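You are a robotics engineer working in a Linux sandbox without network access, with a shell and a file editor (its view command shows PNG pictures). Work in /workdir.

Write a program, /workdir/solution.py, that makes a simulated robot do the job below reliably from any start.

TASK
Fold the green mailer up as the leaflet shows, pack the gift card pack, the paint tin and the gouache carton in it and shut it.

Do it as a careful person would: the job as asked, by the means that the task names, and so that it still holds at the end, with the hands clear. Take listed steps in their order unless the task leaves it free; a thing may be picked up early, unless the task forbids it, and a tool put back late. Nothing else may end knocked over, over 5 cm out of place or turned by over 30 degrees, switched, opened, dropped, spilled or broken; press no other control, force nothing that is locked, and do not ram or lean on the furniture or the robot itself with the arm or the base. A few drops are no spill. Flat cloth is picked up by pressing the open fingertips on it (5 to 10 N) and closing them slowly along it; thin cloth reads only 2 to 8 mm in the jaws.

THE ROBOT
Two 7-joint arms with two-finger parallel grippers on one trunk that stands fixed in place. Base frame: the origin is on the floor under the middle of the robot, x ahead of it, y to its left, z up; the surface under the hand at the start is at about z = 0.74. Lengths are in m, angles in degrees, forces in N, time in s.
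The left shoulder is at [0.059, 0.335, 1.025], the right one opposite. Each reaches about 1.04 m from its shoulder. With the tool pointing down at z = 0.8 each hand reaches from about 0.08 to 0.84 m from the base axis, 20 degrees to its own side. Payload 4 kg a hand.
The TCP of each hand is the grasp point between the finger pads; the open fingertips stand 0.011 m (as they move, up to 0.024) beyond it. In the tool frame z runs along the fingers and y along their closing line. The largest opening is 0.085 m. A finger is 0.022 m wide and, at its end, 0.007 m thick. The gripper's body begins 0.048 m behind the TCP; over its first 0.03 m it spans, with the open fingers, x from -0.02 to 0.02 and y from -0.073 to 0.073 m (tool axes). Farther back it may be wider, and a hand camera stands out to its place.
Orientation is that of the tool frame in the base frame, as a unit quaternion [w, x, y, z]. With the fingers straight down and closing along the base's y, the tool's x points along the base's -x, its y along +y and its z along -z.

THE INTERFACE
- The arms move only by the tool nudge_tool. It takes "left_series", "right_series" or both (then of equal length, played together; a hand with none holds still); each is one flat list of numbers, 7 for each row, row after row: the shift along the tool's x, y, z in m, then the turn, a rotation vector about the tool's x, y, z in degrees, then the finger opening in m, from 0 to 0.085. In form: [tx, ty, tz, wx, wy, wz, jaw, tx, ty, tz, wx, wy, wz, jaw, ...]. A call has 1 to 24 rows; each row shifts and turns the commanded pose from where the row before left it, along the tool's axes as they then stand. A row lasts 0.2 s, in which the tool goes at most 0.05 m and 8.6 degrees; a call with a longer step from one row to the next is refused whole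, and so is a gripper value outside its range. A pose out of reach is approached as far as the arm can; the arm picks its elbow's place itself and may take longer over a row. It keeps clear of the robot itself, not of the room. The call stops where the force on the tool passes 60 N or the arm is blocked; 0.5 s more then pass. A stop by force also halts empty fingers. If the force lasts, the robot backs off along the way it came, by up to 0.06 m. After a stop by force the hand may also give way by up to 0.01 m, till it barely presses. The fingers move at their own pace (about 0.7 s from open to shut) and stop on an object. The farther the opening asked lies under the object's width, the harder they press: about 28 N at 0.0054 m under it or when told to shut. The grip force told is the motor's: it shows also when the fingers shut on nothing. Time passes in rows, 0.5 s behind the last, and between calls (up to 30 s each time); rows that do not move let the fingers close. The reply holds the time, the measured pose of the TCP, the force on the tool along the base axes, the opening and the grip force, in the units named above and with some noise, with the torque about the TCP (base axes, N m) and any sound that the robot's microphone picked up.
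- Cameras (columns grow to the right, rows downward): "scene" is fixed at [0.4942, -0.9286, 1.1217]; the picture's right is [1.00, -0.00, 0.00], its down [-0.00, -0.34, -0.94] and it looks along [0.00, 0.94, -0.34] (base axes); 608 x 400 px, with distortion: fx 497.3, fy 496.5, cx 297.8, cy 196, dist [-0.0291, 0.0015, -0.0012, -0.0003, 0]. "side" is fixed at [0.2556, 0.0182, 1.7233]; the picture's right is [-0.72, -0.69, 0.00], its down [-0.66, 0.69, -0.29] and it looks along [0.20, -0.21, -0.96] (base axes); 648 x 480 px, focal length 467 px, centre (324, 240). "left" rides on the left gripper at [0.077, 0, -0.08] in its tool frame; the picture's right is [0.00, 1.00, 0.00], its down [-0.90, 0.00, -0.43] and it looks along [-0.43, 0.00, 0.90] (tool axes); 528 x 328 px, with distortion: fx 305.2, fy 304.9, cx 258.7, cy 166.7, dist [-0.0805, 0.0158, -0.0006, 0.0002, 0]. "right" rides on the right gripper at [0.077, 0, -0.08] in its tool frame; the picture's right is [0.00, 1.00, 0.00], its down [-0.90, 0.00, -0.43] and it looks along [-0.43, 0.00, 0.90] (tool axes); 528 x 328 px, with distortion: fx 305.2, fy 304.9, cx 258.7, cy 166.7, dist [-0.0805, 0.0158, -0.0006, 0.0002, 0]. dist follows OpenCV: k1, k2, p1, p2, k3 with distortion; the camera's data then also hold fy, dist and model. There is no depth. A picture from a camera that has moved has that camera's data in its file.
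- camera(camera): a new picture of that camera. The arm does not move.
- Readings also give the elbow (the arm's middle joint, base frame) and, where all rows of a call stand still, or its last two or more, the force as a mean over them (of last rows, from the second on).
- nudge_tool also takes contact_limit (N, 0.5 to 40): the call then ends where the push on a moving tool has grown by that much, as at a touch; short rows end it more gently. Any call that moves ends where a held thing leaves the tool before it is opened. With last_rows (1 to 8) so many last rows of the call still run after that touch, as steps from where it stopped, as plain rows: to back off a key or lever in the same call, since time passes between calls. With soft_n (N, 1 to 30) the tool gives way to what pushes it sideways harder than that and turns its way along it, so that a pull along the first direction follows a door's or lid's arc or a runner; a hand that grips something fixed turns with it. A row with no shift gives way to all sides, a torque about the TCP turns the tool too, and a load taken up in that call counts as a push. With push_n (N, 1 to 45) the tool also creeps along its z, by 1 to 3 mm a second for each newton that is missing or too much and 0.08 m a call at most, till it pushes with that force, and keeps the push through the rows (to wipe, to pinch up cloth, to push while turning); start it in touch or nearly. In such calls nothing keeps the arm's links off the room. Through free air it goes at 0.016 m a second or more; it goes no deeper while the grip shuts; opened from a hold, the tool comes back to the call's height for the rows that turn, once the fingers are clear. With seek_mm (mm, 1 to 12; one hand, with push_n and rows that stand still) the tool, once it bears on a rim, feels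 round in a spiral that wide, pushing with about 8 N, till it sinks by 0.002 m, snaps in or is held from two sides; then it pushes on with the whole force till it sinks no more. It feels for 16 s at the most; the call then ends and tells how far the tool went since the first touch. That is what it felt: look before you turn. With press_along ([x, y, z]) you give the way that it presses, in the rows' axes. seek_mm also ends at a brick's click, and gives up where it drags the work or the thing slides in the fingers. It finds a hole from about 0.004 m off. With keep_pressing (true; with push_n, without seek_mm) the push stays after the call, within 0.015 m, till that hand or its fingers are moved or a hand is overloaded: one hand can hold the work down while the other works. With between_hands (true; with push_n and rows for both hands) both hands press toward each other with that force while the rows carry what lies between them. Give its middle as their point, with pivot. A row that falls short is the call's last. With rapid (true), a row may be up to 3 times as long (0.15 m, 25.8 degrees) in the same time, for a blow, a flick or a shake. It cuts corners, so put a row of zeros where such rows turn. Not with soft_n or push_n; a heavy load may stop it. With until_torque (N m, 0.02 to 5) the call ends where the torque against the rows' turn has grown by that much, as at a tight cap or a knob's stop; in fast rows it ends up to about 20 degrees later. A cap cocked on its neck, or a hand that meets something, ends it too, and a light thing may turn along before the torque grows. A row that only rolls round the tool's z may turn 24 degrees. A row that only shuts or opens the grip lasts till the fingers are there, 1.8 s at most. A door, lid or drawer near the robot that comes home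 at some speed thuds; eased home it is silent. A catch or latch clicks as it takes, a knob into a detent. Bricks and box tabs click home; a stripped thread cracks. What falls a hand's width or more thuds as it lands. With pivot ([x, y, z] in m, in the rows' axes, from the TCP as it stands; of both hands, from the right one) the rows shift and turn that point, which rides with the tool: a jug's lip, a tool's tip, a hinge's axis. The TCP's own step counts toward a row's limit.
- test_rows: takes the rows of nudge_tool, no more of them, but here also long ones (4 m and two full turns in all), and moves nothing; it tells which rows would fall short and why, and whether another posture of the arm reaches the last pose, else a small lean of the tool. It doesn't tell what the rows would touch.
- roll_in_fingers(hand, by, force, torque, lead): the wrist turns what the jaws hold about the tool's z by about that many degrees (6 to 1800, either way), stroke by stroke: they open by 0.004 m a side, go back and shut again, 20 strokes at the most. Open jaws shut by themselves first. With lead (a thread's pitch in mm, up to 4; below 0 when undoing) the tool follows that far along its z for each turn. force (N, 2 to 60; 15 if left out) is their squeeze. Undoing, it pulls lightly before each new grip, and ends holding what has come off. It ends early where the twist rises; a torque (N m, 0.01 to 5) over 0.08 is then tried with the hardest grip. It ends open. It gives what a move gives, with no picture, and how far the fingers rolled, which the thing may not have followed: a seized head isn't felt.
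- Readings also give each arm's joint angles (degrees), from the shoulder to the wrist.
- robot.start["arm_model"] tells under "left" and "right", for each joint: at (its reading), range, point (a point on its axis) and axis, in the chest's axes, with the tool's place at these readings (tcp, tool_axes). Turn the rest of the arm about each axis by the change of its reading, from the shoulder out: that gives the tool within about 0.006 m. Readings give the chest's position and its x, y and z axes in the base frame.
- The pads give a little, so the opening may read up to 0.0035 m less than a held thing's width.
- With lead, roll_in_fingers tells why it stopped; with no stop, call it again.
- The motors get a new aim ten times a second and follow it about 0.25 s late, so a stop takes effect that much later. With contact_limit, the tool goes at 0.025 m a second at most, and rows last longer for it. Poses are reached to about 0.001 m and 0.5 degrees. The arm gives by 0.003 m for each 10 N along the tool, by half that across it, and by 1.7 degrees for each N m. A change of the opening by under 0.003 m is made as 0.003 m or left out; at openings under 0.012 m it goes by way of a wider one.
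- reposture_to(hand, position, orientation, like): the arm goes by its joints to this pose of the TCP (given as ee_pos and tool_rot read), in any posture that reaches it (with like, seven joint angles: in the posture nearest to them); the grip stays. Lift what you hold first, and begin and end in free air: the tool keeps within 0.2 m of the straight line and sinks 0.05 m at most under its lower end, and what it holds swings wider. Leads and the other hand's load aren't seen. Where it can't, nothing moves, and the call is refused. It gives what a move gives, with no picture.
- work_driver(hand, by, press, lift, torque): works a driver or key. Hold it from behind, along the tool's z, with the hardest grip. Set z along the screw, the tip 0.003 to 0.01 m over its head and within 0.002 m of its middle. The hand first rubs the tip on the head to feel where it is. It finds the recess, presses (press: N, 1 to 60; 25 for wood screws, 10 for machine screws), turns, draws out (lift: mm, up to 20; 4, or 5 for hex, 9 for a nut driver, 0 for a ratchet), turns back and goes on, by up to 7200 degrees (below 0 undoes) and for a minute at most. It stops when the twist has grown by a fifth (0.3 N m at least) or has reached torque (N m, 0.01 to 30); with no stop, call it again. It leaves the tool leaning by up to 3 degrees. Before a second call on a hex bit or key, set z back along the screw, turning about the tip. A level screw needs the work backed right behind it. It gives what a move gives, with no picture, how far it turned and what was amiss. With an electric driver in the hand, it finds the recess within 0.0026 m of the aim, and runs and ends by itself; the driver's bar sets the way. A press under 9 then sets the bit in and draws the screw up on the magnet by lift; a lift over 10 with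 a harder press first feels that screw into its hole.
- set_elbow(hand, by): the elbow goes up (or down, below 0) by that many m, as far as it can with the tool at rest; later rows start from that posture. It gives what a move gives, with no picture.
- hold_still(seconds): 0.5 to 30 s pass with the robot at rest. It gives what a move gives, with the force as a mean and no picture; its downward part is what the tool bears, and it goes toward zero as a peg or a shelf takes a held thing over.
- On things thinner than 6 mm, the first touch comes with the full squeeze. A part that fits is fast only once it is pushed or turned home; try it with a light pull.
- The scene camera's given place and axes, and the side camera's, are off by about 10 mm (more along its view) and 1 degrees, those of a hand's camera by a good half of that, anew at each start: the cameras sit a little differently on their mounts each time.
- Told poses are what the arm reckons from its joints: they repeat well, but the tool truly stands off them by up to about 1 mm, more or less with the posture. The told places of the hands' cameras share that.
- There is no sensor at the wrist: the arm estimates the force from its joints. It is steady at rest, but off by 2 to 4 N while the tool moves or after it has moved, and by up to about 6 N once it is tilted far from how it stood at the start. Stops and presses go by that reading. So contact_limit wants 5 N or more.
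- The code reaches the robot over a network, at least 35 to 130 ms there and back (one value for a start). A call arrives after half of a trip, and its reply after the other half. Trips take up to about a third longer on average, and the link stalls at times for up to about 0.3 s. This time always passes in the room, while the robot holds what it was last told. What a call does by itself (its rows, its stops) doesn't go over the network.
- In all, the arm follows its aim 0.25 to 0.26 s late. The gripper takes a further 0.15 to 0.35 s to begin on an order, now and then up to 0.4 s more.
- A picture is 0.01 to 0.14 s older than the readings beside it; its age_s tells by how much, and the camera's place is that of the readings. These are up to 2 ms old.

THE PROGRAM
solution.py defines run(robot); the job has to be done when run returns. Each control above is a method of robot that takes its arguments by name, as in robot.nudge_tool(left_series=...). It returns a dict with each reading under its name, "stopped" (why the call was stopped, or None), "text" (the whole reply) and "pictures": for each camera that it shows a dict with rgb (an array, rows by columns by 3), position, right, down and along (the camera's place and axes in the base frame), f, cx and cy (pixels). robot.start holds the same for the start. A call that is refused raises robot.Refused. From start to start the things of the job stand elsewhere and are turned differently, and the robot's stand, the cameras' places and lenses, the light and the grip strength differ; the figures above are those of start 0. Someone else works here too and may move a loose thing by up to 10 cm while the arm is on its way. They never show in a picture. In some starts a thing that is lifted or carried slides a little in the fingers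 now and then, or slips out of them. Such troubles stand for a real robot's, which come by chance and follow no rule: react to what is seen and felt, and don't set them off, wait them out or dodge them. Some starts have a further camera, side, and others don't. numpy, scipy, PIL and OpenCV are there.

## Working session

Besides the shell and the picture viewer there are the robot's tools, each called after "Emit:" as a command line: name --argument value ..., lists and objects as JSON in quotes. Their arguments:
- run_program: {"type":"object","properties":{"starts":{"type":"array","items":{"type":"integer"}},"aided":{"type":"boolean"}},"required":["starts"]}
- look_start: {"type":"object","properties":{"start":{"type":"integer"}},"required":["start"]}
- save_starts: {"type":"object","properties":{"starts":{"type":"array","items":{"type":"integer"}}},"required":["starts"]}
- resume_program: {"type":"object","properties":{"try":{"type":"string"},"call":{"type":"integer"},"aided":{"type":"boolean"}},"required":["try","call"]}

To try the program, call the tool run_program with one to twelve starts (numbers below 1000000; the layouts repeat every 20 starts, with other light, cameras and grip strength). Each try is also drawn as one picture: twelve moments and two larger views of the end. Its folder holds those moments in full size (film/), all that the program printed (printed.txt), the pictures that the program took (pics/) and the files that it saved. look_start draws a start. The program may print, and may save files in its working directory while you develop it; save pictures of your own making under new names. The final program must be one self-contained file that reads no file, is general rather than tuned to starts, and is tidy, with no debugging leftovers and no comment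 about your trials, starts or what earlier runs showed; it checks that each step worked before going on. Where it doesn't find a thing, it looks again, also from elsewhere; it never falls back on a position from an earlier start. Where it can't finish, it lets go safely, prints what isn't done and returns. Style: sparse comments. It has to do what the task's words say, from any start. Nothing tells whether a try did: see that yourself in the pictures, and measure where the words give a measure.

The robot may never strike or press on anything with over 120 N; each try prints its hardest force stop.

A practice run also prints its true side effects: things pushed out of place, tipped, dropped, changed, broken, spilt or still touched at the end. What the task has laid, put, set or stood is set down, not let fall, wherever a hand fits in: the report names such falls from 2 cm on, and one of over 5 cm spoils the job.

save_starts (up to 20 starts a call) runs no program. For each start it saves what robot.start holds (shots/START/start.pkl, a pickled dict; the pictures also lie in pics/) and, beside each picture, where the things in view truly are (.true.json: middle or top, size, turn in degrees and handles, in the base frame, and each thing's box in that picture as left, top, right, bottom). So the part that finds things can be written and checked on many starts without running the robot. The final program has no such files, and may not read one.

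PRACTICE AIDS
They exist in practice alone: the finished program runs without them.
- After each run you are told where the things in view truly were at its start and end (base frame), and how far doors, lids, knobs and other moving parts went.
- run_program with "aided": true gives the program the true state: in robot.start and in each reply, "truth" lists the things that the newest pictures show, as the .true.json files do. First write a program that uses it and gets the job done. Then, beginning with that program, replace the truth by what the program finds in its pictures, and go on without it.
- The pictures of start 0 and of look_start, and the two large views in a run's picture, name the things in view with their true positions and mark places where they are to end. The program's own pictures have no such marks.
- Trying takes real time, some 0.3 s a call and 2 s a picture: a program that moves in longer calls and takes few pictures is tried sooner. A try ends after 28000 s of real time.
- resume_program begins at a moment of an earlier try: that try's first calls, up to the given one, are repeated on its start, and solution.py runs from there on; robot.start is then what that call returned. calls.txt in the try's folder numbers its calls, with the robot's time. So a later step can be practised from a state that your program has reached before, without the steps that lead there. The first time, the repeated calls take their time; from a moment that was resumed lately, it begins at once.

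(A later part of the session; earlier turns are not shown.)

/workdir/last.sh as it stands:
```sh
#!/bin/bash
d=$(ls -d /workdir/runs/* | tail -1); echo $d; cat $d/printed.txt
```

```bash
cd /workdir && ./last.sh | cut -c1-200 | head -28
```

```text
/workdir/runs/027_start4
[2] t=65 148 | r [-2 13 37] e=[-2 4 5] F=[2 7 12] w=0.0 [0.415, -0.146, 0.741] -176 0 bw=138 fw=72 lbe=-2 l=-26 rbe=-2
[3] t=67 156 | r [-2 9 32] e=[-2 2 8] F=[1 4 18] w=0.0 [0.415, -0.146, 0.741] -176 0 bw=144 fw=72 lbe=-16 l=-35 rbe=-16
[4] t=69 164 | r [-2 6 29] e=[-2 2 10] F=[1 4 23] w=0.0 [0.415, -0.146, 0.741] -176 0 bw=149 fw=72 lbe=-28 l=-42 rbe=-28
[5] t=72 170 | r [-2 4 26] e=[-2 1 12] F=[1 4 26] w=0.0 [0.415, -0.146, 0.741] -176 0 bw=153 fw=73 lbe=-44 l=-48 rbe=-44
[6] t=74 175 | r [-2 2 19] e=[-2 -1 10] F=[0 1 21] w=0.0 [0.415, -0.146, 0.741] -176 0 bw=161 fw=73 lbe=-72 l=-59 rbe=-72
[7] t=79 dwelt | l [-63 -68 35] e=[0 -3 -1] F=[-2 -3 0] w=3.2 | r [-2 2 19] e=[-2 -1 9] F=[0 1 20] w=0.0 [0.415, -0.146, 0.741] -176 0 bw=162 fw=73 lbe=-76 l=-60 rbe=-76
[9] t=83 rest | l [-62 -65 35] F=[0 1 0] w=2.8 | r [-1 87 46] F=[1 -2 0] w=0.0 [0.415, -0.151, 0.742] -175 0 bw=92 fw=72 lbe=-41 l=-30 rbe=-41
[10] t=84 end | l [-62 -54 37] F=[-1 0 0] w=2.8 | r [60 281 140] F=[0 -2 -1] w=0.0 [0.415, -0.15, 0.742] -175 0 bw=90 fw=90 lbe=-41 l=-30
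[11] t=88 carried | l [-62 -55 37] F=[-1 2 1] w=2.8 | r [280 60 131] F=[-1 0 -2] w=0.0 [0.419, -0.212, 0.742] -90 1 bw=90 fw=90 lbe=-41 l=-30
[13] t=92 45.0 | r [124 39 35] e=[4 3 1] F=[2 6 1] w=0.0 [0.417, -0.212, 0.743] -91 1 bw=109 fw=91 low=1 rbe=19 row=-5 rwt=3
[14] t=94 90 | r [105 28 38] e=[15 10 4] F=[16 15 7] w=0.0 [0.411, -0.209, 0.746] -92 3 fw=92 low=3 l=-29 rbe=20 row=-11 rwt=8
[15] t=95 125 | r [89 31 39] e=[17 12 6] F=[18 17 10] w=0.0 [0.409, -0.207, 0.746] -92 3 fw=93 low=3 l=-29 rbe=20 row=-11 rwt=8
[16] t=96 140 | r [73 29 35] e=[10 6 1] F=[11 7 9] w=0.0 [0.411, -0.207, 0.742] -92 0 bw=133 fw=92 l=-45 rbe=-1 rwt=1
[17] t=98 dwelt | r [66 25 36] e=[3 3 2] F=[4 4 2] w=0.0 [0.413, -0.21, 0.741] -91 0 bw=137 fw=91 l=-50 rbe=-5 rwt=1
[18] t=101 rest | r [152 19 84] F=[0 0 -1] w=0.0 [0.42, -0.211, 0.742] -90 0 bw=92 fw=89 rwt=1
[20] t=104 45.0 | r [121 -35 34] F=[0 -3 -1] w=0.0 [0.421, -0.21, 0.742] -89 0 bw=90 fw=89 lbe=-41 rfe=38 rwt=1
[21] t=106 90 | r [91 -17 34] F=[-1 -1 2] w=0.0 [0.421, -0.211, 0.742] -89 0 bw=90 fw=89 rfe=86 rwt=1
[22] t=107 125 | r [73 -17 34] F=[0 0 -1] w=0.0 [0.42, -0.211, 0.742] -90 1 bw=90 fw=89 rfe=122 rwt=1
[23] t=108 140 | r [64 -21 34] F=[0 2 0] w=0.0 [0.42, -0.211, 0.742] -90 1 bw=90 fw=89 rfe=139 rwt=1
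[24] t=111 dwelt | r [64 -22 34] F=[-1 2 0] w=0.0 [0.42, -0.212, 0.742] -90 0 bw=89 fw=89 rfe=139 rwt=1
[25] t=113 rest | r [153 -19 83] F=[-1 1 -3] w=0.0 [0.42, -0.212, 0.742] -90 0 bw=89 fw=89 rfe=78 rwt=1
[28] t=116 rolled | l [-70 -53 44] e=[1 0 3] F=[2 1 4] w=3.2 | r [251 -6 20] F=[-1 1 -1] w=0.0 [0.42, -0.209, 0.757] -90 7 bw=88 fw=90 lbe=-41 low=3 lwt=4 rwt=1
   q [40.0, 46.1, -22.8, 89.6, 16.9, 39.8, 22.9] [-58.1, 66.0, -14.4, 83.5, -23.5, 78.4, 61.2]
[29] t=117 under | l [-70 -53 44] e=[1 0 3] F=[2 1 5] w=3.2 | r [192 -5 20] F=[-1 2 0] w=0.0 [0.42, -0.209, 0.757] -90 7 bw=88 fw=90 lbe=-41 low=3 lwt=4 rfe=78 row=2 rwt=1
[31] t=118 down | l [-64 -53 38] F=[-1 0 2] w=2.8 | r [191 -5 35] F=[-1 0 -2] w=0.0 [0.42, -0.214, 0.747] -90 3 bw=88 fw=89 lbe=-41 low=3 lwt=1 rfe=78 riw=14 row=3 rwt=23
[32] t=119 (25, 41) | r [191 -5 54] F=[0 0 -2] w=0.0 [0.42, -0.214, 0.747] -90 3 bw=88 fw=90 lbe=-41 low=3 lwt=1 rfe=78 riw=13 row=3 rwt=35
[33] t=120 (40, 58) | r [172 -6 78] F=[0 0 -2] w=0.0 [0.42, -0.213, 0.746] -90 3 bw=88 fw=90 lbe=-41 low=3 lwt=1 rfe=78 riw=12 row=3 rwt=59
```

```bash
cd /workdir && ls && ls dev runs | head -80 && cat mk.py && cat dev/lib1.py
```

```text
dev
last.sh
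mk.py
pics
runs
shots
solution.py
start0
v
dev:
dry.py
e0.py
e1.py
e10.py
e11.py
e2.py
e3.py
e4.py
e5.py
e6.py
e7.py
e8.py
e9.py
f1.py
lib0.py
lib1.py
pole.py
viz.py

runs:
002_start4
003_start4
004_start4
005_start4
006_start4
007_start4
008_start4
009_start4
010_start4
011_start4
012_start4
013_start4
014_start4
015_start4
016_start4
017_start4
018_start4
019_start4
020_start4
021_start4
022_start4
023_start4
024_start4
025_start4
026_start4
027_start4
#!/usr/bin/env python3
"""mk.py eN [run time]: builds solution.py; with a run and robot time, embeds the commanded poses and dry-runs from there"""
import sys,pickle,glob,subprocess,os
src=open('dev/lib1.py').read()+open('dev/f1.py').read()+open(f'dev/{sys.argv[1]}.py').read()
st='shots/4/start.pkl'
if len(sys.argv)>2:
    d=glob.glob(f'runs/{int(sys.argv[2]):03d}_*')[0]; t=float(sys.argv[3])
    calls=[l.split() for l in open(d+'/calls.txt')]
    c=min(calls,key=lambda c:abs(float(c[1])-t)); print('try',os.path.basename(d),'call',c[0],c[1])
    if os.path.exists(d+'/log.pkl'):
        L=pickle.load(open(d+'/log.pkl','rb')); k=min(L,key=lambda k:abs(k-float(c[1]))); assert abs(k-float(c[1]))<0.5,k
        src=src.replace('RESUME=None','RESUME='+repr(dict(cmd=L[k]['cmd'],steady=L[k]['steady'])))
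        st='v/resume.pkl'; pickle.dump(L[k]['start'],open(st,'wb'))
    else: st=None
open('solution.py','w').write(src)
if st: print(subprocess.run(['python3','dev/dry.py',st],capture_output=True,text=True).__dict__['stderr'][-2500:])
import numpy as np, time, re
from collections import namedtuple
from scipy.spatial.transform import Rotation as Rot
np.set_printoptions(suppress=True,linewidth=200)
X,Y,Z=np.eye(3)
TABLE=0.740
Pose=namedtuple('Pose','p R jaw')
def sind(a): return np.sin(np.radians(a))
def cosd(a): return np.cos(np.radians(a))
def unit(v):
    v=np.asarray(v,float); return v/np.linalg.norm(v)
def rot(axis,deg): return Rot.from_rotvec(unit(axis)*np.radians(deg)).as_matrix()
def rotvec(R): return np.degrees(Rot.from_matrix(R).as_rotvec())
def fromvec(v): return Rot.from_rotvec(np.radians(v)).as_matrix()
def wrap(a,lo=-180): return (a-lo)%360+lo
def ext(w): return -0.033+np.sqrt(0.0575**2-(w/2-0.0057)**2)
def down(az): return np.array([[cosd(az),sind(az),0],[sind(az),-cosd(az),0],[0,0,-1.]])
def split(R):
    z=-R[:,2]; n=np.cross(Z,z); s=np.linalg.norm(n)
    lean=n/s*np.degrees(np.arctan2(s,z[2])) if s>1e-9 else np.zeros(3)
    x=fromvec(-lean)@R[:,0]
    return np.degrees(np.arctan2(x[1],x[0])),lean
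class Frame:
    def __init__(s,x,y,yaw): s.o=np.array([x,y,TABLE]); s.yaw=yaw; s.R=rot(Z,yaw)
    def P(s,p): return s.o+s.R@(np.asarray(p,float)/1000)
    def inv(s,p): return s.R.T@(p-s.o)*1000
    def tool(s,p,az,lean=0,toward=0,jaw=0,at=(0,0,0),side=0):
        R=s.R@rot((-sind(toward),cosd(toward),0),lean)@down(az)@rot(Y,side)
        return Pose(s.P(p)-R@(Z*ext(jaw/1000)+np.array(at)/1000),R,jaw/1000)
    def turn(s,pose,p,axis,deg):
        Q=rot(s.R@np.asarray(axis,float),deg); c=s.P(p)
        return Pose(c+Q@(pose.p-c),Q@pose.R,pose.jaw)
    def carry(s,pose,other):
        Q=other.R@s.R.T
        return Pose(other.o+Q@(pose.p-s.o),Q@pose.R,pose.jaw)
    def blend(s,other,t):
        o=s.o+(other.o-s.o)*t
        return Frame(o[0],o[1],s.yaw+wrap(other.yaw-s.yaw)*t)
def moved(pose,d): return pose._replace(p=pose.p+np.asarray(d,float)/1000)
def drawn(pose,mm): return pose._replace(p=pose.p-pose.R[:,2]*mm/1000)
def jawed(pose,mm): return pose._replace(jaw=mm/1000)
WORLD=Frame(0,0,0)
RESUME=None
AZ0={'left':140,'right':-170}
class Rig:
    def __init__(s,robot):
        s.robot=robot; s.last=robot.start; s.cmd={}; s.n=0; s.T={}; s.fresh={}; s.steady=set()
        for h in AZ0: s.cmd[h]=s.pose(h)
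        s.log={}
        if RESUME:
            for h,(p,R,j) in RESUME['cmd'].items(): s.cmd[h]=Pose(np.array(p),np.array(R),j)
            s.steady=set(RESUME['steady'])
        s.take(robot.start); s.n=0
    def take(s,r):
        s.n+=1
        if 'left_ee_pos' in r: s.last=r
        if r.get('truth'):
            s.fresh={t['name'].replace('green mailer ',''):t for t in r['truth']}; s.T.update(s.fresh)
        return r
    def box(s):
        m=s.T['green mailer']; return Frame(*m['centre'][:2],m['yaw'])
    def pose(s,h):
        q=s.last[h+'_tool_rot']
        return Pose(np.array(s.last[h+'_ee_pos'],float),Rot.from_quat([*q[1:],q[0]]).as_matrix(),float(np.clip(s.last[h+'_grip_width'],0,0.085)))
    def force(s,h): return np.array(s.last[h+'_contact_force'],float)
    def route(s,h,a,b):
        v=rotvec(a.R.T@b.R)
        if np.linalg.norm(v)<50: return np.linalg.norm(v),lambda t:a.R@fromvec(v*t)
        (a0,l0),(a1,l1)=split(a.R),split(b.R); q7=s.last[h+'_joint angles'][6]
        a0=wrap(a0,(140-q7) if h=='left' else q7-155); a1=wrap(a1,AZ0[h])
        return abs(a1-a0)+np.linalg.norm(l1-l0),lambda t:fromvec(l0+(l1-l0)*t)@down(a0+(a1-a0)*t)
    def go(s,left=None,right=None,step=40,turn=8,**kw):
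        way={h:(w if isinstance(w,list) else [w]) for h,w in (('left',left),('right',right)) if w is not None}
        moving=list(way)
        for h in s.steady-set(way): way[h]=[s.cmd[h]]
        cur={h:s.cmd[h] for h in way}; rows={h:[] for h in way}; ends=[]
        for i in range(max(map(len,way.values()))):
            tg={h:w[min(i,len(w)-1)] for h,w in way.items()}; st=dict(cur)
            rt={h:s.route(h,st[h],tg[h]) for h in way}
            n=max(int(np.ceil(max(np.linalg.norm(tg[h].p-st[h].p)*1000/step,rt[h][0]/turn,1))) for h in way)
            for k in range(1,n+1):
                for h in way:
                    q=Pose(st[h].p+(tg[h].p-st[h].p)*k/n,rt[h][1](k/n),tg[h].jaw)
                    rows[h].append([*(cur[h].R.T@(q.p-cur[h].p)),*rotvec(cur[h].R.T@q.R),q.jaw]); cur[h]=q
                ends.append(dict(cur))
        for a in range(0,len(ends),24):
            b=min(a+24,len(ends))
            s.take(s.robot.nudge_tool(**{h+'_series':[float(x) for r in rows[h][a:b] for x in r] for h in way},**kw))
            notes=[l for l in s.last['text'].split('\n') if not re.match(r'(left_|right_|time|chest|stops so far|stopped in|(left|right) joints allow)',l)]
            if notes: print('   NOTE',s.n,notes)
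            if s.last['stopped'] or 'out of reach' in s.last['text']:
                if s.last['stopped'] and 'as was asked' not in s.last['stopped']: print('   STOP',s.n,s.last['stopped'])
                for h in way: s.cmd[h]=s.pose(h)._replace(jaw=ends[b-1][h].jaw)
                s.keep(); return False
            s.cmd.update(ends[b-1]); s.keep()
        return True
    def keep(s):
        import pickle
        if type(s.robot).__name__=='Fake': return
        s.log[round(s.last['time'],1)]=dict(cmd={h:(p.tolist(),R.tolist(),float(j)) for h,(p,R,j) in s.cmd.items()},steady=list(s.steady),start={**{k:v for k,v in s.last.items() if k!='pictures'},'truth':list(s.T.values()),'pictures':{}})
        pickle.dump(s.log,open('log.pkl','wb'))
    def wait(s,sec):
        h=next(iter(s.steady),'left')
        s.go(**{h:[s.cmd[h]]*max(1,int((sec-0.5)/0.2))})
    def say(s,tag='',B=None,hands=('left','right')):
        o=f"[{s.n}] t={s.last['time']:.0f} {tag}"
        for h in hands:
            p,R,w=s.pose(h); F=s.force(h); e=(p-s.cmd[h].p)*1000
            if B is not None: F=B.R.T@F; e=B.R.T@e; o+=f" | {h[0]} {np.round(B.inv(p+R[:,2]*ext(w))).astype(int)}"
            o+=(f" e={np.round(e).astype(int)}" if np.abs(e).max()>2.5 else "")+f" F={np.round(F).astype(int)} w={w*1000:.1f}"
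        print(re.sub(r'\[ ','[',re.sub(' +',' ',o)),s.state())
    def state(s):
        m=s.T.get('green mailer')
        if not m: return ''
        return f"{m['centre']} {m['yaw']:.0f} {m.get('tilt')} "+' '.join(''.join(w[0] for w in k.split())+f"={t['now']:.0f}" for k,t in sorted(s.fresh.items()) if 'now' in t and abs(t['now'])>0.7)
    def joints(s): print('   q',s.last['left_joint angles'],s.last['right_joint angles'])
    def shot(s,c): return s.take(s.robot.camera(camera=c))['pictures'][c]
    def hold(s,h,n=15,rows=6,**kw):
        s.take(s.robot.nudge_tool(**{h+'_series':[0,0,0,0,0,0,s.cmd[h].jaw]*rows},push_n=n,keep_pressing=True,**kw))
        s.cmd[h]=s.pose(h)._replace(jaw=s.cmd[h].jaw)
    def dump(s,name='end.pkl'):
        import pickle
        if type(s.robot).__name__!='Fake': pickle.dump({**{k:v for k,v in s.last.items() if k!='pictures'},'truth':list(s.T.values()),'pictures':{}},open(name,'wb'))
```

```bash
cd /workdir && cat dev/f1.py && cat dev/e9.py dev/e10.py dev/e11.py && cat dev/dry.py
```

```text
HZ=1.35
SIDE=0
def touch(B,p,n,az,lean,toward):
    t=B.tool(p,az,lean,toward); n=np.asarray(n,float); m=B.R@n
    return B.tool(np.asarray(p)+n*(HZ+10*abs(t.R[:,0]@m)+5*abs(t.R[:,1]@m)),az,lean,toward)
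def grip(B,fw=90,ga=0,jaw=0,u=-62,r=36):
    return B.turn(B.turn(B.tool((u,-54,HZ+r),0,jaw=jaw,side=SIDE),(0,-54,HZ),X,90-fw),(0,54,HZ),X,-ga)
def carry(g,B,B1,h='left',**kw):
    l=g.cmd[h]; n=2+int(abs(wrap(B1.yaw-B.yaw))/8)
    g.go(**{h:[moved(B.carry(l,B.blend(B1,t)),(0,0,0.5*(t<1))) for t in np.linspace(0,1,n)]},**kw); return B1
def drag(g,B,G):
    L=lambda F,z:F.tool((-85,0,z),90,10,180); R=lambda F,z:F.tool((55,10,z),45,15,60)
    g.go(left=L(B,120),right=R(B,120)); g.go(left=L(B,15),right=R(B,15))
    g.go(left=L(B,0.5),right=R(B,0.5),step=5); g.say('down',B)
    for k in range(1 if type(g.robot).__name__=='Fake' else 3):
        B=g.box(); way=[B.blend(G,t) for t in np.linspace(0,1,9 if k==0 else 2)]
        l,r=g.cmd['left'],g.cmd['right']
        g.go(left=[B.carry(l,F) for F in way],right=[B.carry(r,F) for F in way],step=12)
    g.go(left=moved(g.cmd['left'],(0,0,80)),right=moved(g.cmd['right'],(0,0,40))); g.say('up',G)
    return G if type(g.robot).__name__=='Fake' else g.box()
def hook(g,B):
    def H(a,r=63,dip=11,jaw=70,lean=15,gap=0):
        return B.tool((-62,-54-r*cosd(a)-gap,HZ+r*sind(a)),0,lean,-90,jaw,(0,jaw/2,-dip),SIDE)
    R=lambda z:B.tool((-55,42,z),135,35,45)
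    g.go(left=drawn(H(0,gap=5),80)); g.go(left=drawn(H(0,gap=5),20),right=R(20)); g.go(left=H(0,gap=5),right=R(-1),step=6); g.steady={'right'}
    g.go(left=H(0,gap=-3),step=2); g.say('preload',B)
    g.go(left=[H(a,gap=p) for a,p in ((8,-3),(20,-2.5),(35,-2),(50,-1.5),(75,-1.5))],step=4); g.say('hooked',B)
    g.go(left=[H(75,gap=-1.5,dip=25),H(75,gap=-1.5,dip=25,jaw=40),H(75,gap=-1.5,dip=25,jaw=14)],step=4)
    g.go(left=[grip(B,75)]); g.say('pinch',B); g.steady={'left'}
    g.go(right=drawn(g.cmd['right'],100))
    return type(g.robot).__name__=='Fake' or g.pose('left').jaw>0.0015
def prebend(g,B):
    R=lambda z,d=0:B.tool((45+d,140+d/2,z),120,45,30)
    g.go(left=grip(B,90),right=R(100,40)); g.go(right=R(15)); g.go(right=R(3),step=5); g.say('pinned',B); g.steady={'left','right'}
    way=[(82,5),(74,10),(60,20),(48,32),(38,45),(28,58),(20,70),(12,82),(4,93),(-4,103)]
    g.go(left=[grip(B,*w) for w in way]); g.say('top',B); g.joints()
    g.wait(3)
    g.go(left=[grip(B,*w) for w in way[:4:-1]]); g.say('back',B)
    g.go(right=[R(20,10),R(40,60),B.tool((260,150,100),100,40,10)]); g.steady={'left'}
    g.go(left=[grip(B,*w) for w in ((38,45),(50,32),(62,20),(76,10),(90,0),(105,0))]); g.say('down',B)
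def overfold(g,B):
    def K(a,lean,r=54,gap=0):
        n=np.array([0,sind(a),-cosd(a)])
        return touch(B,np.array([0,54+r*cosd(a),HZ+r*sind(a)])+n*gap,n,180,lean,90)
    g.go(right=[B.tool((0,260,60),180,60,90),B.tool((0,200,40),180,60,90),B.tool((0,140,40),180,60,90)])
    way=((55,60,105),(70,57,105),(85,52,105),(100,45,95),(115,38,82),(128,34,72),(138,32,72),(148,32,72))
    g.go(right=[K(a,lean) for a,lean,fw in way],left=[grip(B,fw) for a,lean,fw in way],step=8,turn=6); g.say(148,B,('right',))
    for a in (156,164,170,175): g.go(right=[K(a,32,52)]*8,step=4); g.say(a,B,('right',))
    g.wait(5); g.say('dwelt',B); g.shot('scene')
    g.go(right=[K(a,lean) for a,lean in ((155,32),(135,32),(120,35),(100,45),(80,52),(60,55))],step=10); g.say('rest',B)
    g.go(right=B.tool((60,280,140),180,45,90),left=grip(B,90)); g.say('end',B)
def ear(g,B,s,h='right'):
    def E(e,gap=0,r=38,z=34):
        d=np.array([cosd(e),-s*sind(e),0]); n=np.array([sind(e),s*cosd(e),0])
        return touch(B,np.array([85,s*55,z])+r*d+gap*n,n,90,45,0)
    e0=-50 if s>0 else -5
    g.go(**{h:[drawn(E(e0,12),70),E(e0,12)]})
    for e in (np.linspace(e0,45,5),(70,90),(110,125),(140,)):
        g.go(**{h:[E(x) for x in e]},step=10); g.say(e[-1],B,(h,))
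    g.wait(3); g.say('dwelt',B,(h,))
    g.go(**{h:[E(115,2),E(90,4),drawn(E(85,8),70)]},step=15); g.say('rest',B,(h,))
def chain(a,t,s):
    m=(a+t)/2
    return np.array([88+63.3*cosd(a)+6.7*cosd(m)+s*cosd(t),0,HZ+63.3*sind(a)+6.7*sind(m)+s*sind(t)])
def nrm(a): return np.array([sind(a),0,-cosd(a)])
def roll(g,B,h='right',v=-6):
    V=Y*v; l=g.cmd['left']; RO=lambda a:B.turn(l,(-88,0,0),Y,-a)
    def lead(a,t,s,lean,jaw=0):
        return B.tool(chain(a,t,s)+V+nrm(t)*(HZ+3.5*abs(sind(t+lean))),90,lean,0,jaw,(0,-jaw/2-3.5,0))
    def fork(a,t,s,r):
        p=chain(a,t,s)+nrm(t)*HZ; q=np.array([88+r*cosd(a),0,HZ+r*sind(a)])+nrm(a)*HZ; d=p-q
        return B.tool((p+q)/2+V,90,np.degrees(np.arctan2(d[2],-d[0])),0,np.linalg.norm(d))
    g.go(right=B.tool((260,v,60),90,58,0)); g.go(left=[RO(5),RO(10)],right=B.tool((250,v,20),90,58,0)); g.say('rolled',B); g.joints()
    g.go(right=B.tool((190,v,20),90,58,0),step=15); g.say('under',B); g.shot('scene')
    g.go(left=[RO(5),RO(0)],right=[B.tool((191,v,27),90,58,0),B.tool((190,v,36),90,58,0)]); g.say('down',B)
    for a,t in ((25,41),(40,58),(55,77),(70,100)):
        g.go(right=lead(a,t,44,58),step=8); g.say((a,t),B,(h,))
    g.go(right=lead(82,122,42,56,30),step=5); g.say((82,122),B,(h,))
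    for f in ((88,142,40,50),(90,162,40,47),(90,185,40,43),(90,205,40,40),(90,222,40,37),(90,240,40,32),(90,250,40,29),(90,260,40,27)):
        g.go(right=fork(*f),step=4,turn=4); g.say(f,B)
    g.go(right=[B.tool((84.6,v,28),90,0,0,j) for j in (12,9)]); g.say('9',B,(h,))
    g.go(right=[B.tool((84.6,v,28),90,0,0,9)._replace(jaw=0)]); g.say('shut',B,(h,)); g.shot('scene'); g.shot('right')
    g.go(right=moved(g.cmd[h],(0,0,-4)),step=2); g.say('pushed',B,(h,))
    g.go(right=jawed(g.cmd[h],40)); g.say('open',B,(h,)); g.shot('right')
def run(robot):
    g=Rig(robot); B=drag(g,g.box(),Frame(0.366,-0.21,-90))
    if not hook(g,B): return
    prebend(g,B)
    B=carry(g,B,Frame(0.42,-0.15,-175),right=B.tool((300,110,150),90,40,0)); g.say('carried',B)
    overfold(g,B)
    B1=Frame(0.42,-0.21,-90)
    B=carry(g,B,B1,right=B1.tool((280,0,130),90,45,0)); g.say('carried',B); g.joints()
    ear(g,B,1); ear(g,B,-1); g.shot('scene')
    roll(g,B); g.dump()
def run(robot):
    g=Rig(robot); g.steady={'left'}
    for h in g.cmd: g.cmd[h]=jawed(g.cmd[h],0)
    B=Frame(0.419,-0.212,-90)
    ear(g,B,1); ear(g,B,-1); g.shot('scene')
    roll(g,B)
def run(robot):
    g=Rig(robot); g.steady={'left'}
    for h in g.cmd: g.cmd[h]=jawed(g.cmd[h],0)
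    B=Frame(0.4175,-0.150,-175)
    overfold(g,B)
    B1=Frame(0.42,-0.21,-90)
    B=carry(g,B,B1,right=B1.tool((280,60,130),90,45,0)); g.say('carried',B); B=Frame(0.419,-0.212,-90)
    ear(g,B,1); ear(g,B,-1); g.shot('scene')
    roll(g,B)
"""dry run: python3 dev/dry.py [state.json]; checks reach / wrist / clearance of every row of solution.py"""
import sys,json,pickle,re,numpy as np,inspect
from scipy.spatial.transform import Rotation as Rot
S={'left':np.array([0.06,0.335,1.025]),'right':np.array([0.06,-0.335,1.025])}
def ext(w): return -0.033+np.sqrt(0.0575**2-(w/2-0.0057)**2)
def arm(h,p,R):
    w=p-R[:,2]*0.31; d=w-S[h]; L=np.linalg.norm(d); e=d/L
    a,b=0.4208,0.3143; Lc=min(L,a+b-1e-4); t=(a*a-b*b+Lc*Lc)/(2*Lc)
    up=np.array([0,0,1.])-e*e[2]; up/=np.linalg.norm(up)
    el=S[h]+e*t+up*np.sqrt(max(a*a-t*t,0)); f=(w-el)/np.linalg.norm(w-el)
    q6=np.degrees(np.arccos(f@R[:,2])); n=np.cross(f,R[:,2]); n/=np.linalg.norm(n)
    q7=np.degrees(np.arctan2(n@R[:,0],-n@R[:,1]))
    return L,q6,(-q7 if h=='left' else q7),el,w
def balls(h,p,R,j):
    t=p+R[:,2]*ext(j); w=j*500; o=[]
    for s in (1,-1):
        o+=[(0,s*(w+4),8,8),(0,s*(w+5),25,10),(0,s*(w*0.9+16),48,13),(0,s*(w*0.55+32),70,15),(0,s*(w*0.3+44),88,17)]
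    o+=[(0,0,85,22),(0,0,125,38),(0,0,165,42),(0,0,210,45),(0,0,270,46),(0,0,330,50),(78,0,118,24),(-38,0,122,18),(60,25,183,22),(60,-25,183,22)]
    o=np.array(o)/1000; c=t+o[:,:1]*R[:,0]+o[:,1:2]*R[:,1]-o[:,2:3]*R[:,2]; r=o[:,3]
    _,_,_,el,wr=arm(h,p,R)
    c=np.vstack([c]+[wr+(el-wr)*k for k in (.2,.4,.6,.8,1)]); r=np.r_[r,[.045]*5]
    return c,r
class Refused(Exception): pass
class Fake:
    Refused=Refused
    def __init__(s,start):
        s.start=start; s.r=dict(start); s.P={}; s.n=0; s.q7={}
        for h in S:
            q=start[h+'_tool_rot']; s.P[h]=[np.array(start[h+'_ee_pos'],float),Rot.from_quat([*q[1:],q[0]]).as_matrix(),start[h+'_grip_width']]
            s.q7[h]=start[h+'_joint angles'][6]
    def out(s):
        r=dict(s.r); r['text']='time: 0'; r['stopped']=None
        for h,(p,R,j) in s.P.items():
            q=Rot.from_matrix(R).as_quat(); r[h+'_ee_pos']=p.copy(); r[h+'_tool_rot']=[q[3],*q[:3]]; r[h+'_grip_width']=j
            r[h+'_joint angles']=[0]*6+[s.q7[h]]
        return r
    def nudge_tool(s,left_series=None,right_series=None,**kw):
        s.n+=1; rows={h:np.reshape(x,(-1,7)) for h,x in (('left',left_series),('right',right_series)) if x is not None}
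        bad={}
        def flag(k,v,low=False): bad[k]=round(float((min if low else max)(bad.get(k,v),v)),3)
        for i in range(len(next(iter(rows.values())))):
            s.r['time']+=0.2
            for h,x in rows.items():
                p,R,j=s.P[h]; x=x[i]
                assert np.linalg.norm(x[:3])<=0.05 and (np.linalg.norm(x[3:6])<=8.6 or (np.linalg.norm(x[3:5])<1e-6 and abs(x[5])<=24)) and 0<=x[6]<=0.085,x
                s.P[h]=[p+R@x[:3],R@Rot.from_rotvec(np.radians(x[3:6])).as_matrix(),x[6]]
                L,q6,q7,el,w=arm(h,*s.P[h][:2])
                s.q7[h]+=(q7-s.q7[h]+180)%360-180
                if L>0.712: flag(h+' far',L)
                if L<0.26: flag(h+' near',L,True)
                if q6>108: flag(h+' q6',q6)
                if q6<12: flag(h+' q6 low',q6,True)
                if abs(s.q7[h])>165: flag(h+' q7',abs(s.q7[h]))
                if np.hypot(el[0]+.06,el[1])<0.13 or np.hypot(w[0]+.06,w[1])<0.14: flag(h+' pole',np.hypot(el[0]+.06,el[1]),True)
                c,r=balls(h,*s.P[h]); z=(c[:,2]-r)[[2,3,4]+list(range(7,len(r)))].min()
                if z<0.745: flag(h+' low',z-0.74,True)
                if (c[:,0]+r-0.35*np.clip(c[:,2]-0.76,0,1)).max()>0.66: flag(h+' leaflet',(c[:,0]+r-0.35*np.clip(c[:,2]-0.76,0,1)).max())
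            (a,ra),(b,rb)=[balls(h,*s.P[h]) for h in S]
            D=np.linalg.norm(a[:,None]-b[None],axis=2)-ra[:,None]-rb[None]
            if D.min()<0.012: flag('hands %d-%d'%np.unravel_index(D.argmin(),D.shape),D.min(),True)
        s.r['time']+=0.5
        if bad:
            fr=[f for f in inspect.stack() if f.filename=='<string>' and f.function not in('go','wait','hold')]
            print('DRY',s.n,fr[0].function,fr[0].lineno,SRC[fr[0].lineno-1].strip()[:60],bad,file=sys.stderr)
        return s.out()
    def camera(s,camera):
        r=s.out(); r['pictures']={camera:s.start['pictures'].get(camera)}; return r
    def hold_still(s,seconds): return s.out()
if __name__=='__main__':
    src=open('solution.py').read(); SRC=src.split('\n'); ns={}; exec(src,ns)
    st=pickle.load(open(sys.argv[1],'rb'))
    if 'truth' not in st:
        t=json.load(open(sys.argv[1].replace('start.pkl','pics/000_side.true.json'))); st['truth']=t if isinstance(t,list) else t['things']
    f=Fake(st)
    import io,contextlib
    with contextlib.redirect_stdout(io.StringIO()): ns['run'](f)
    print('dry ok',f.n,'calls',round(f.r['time']-st['time']),'s')
```

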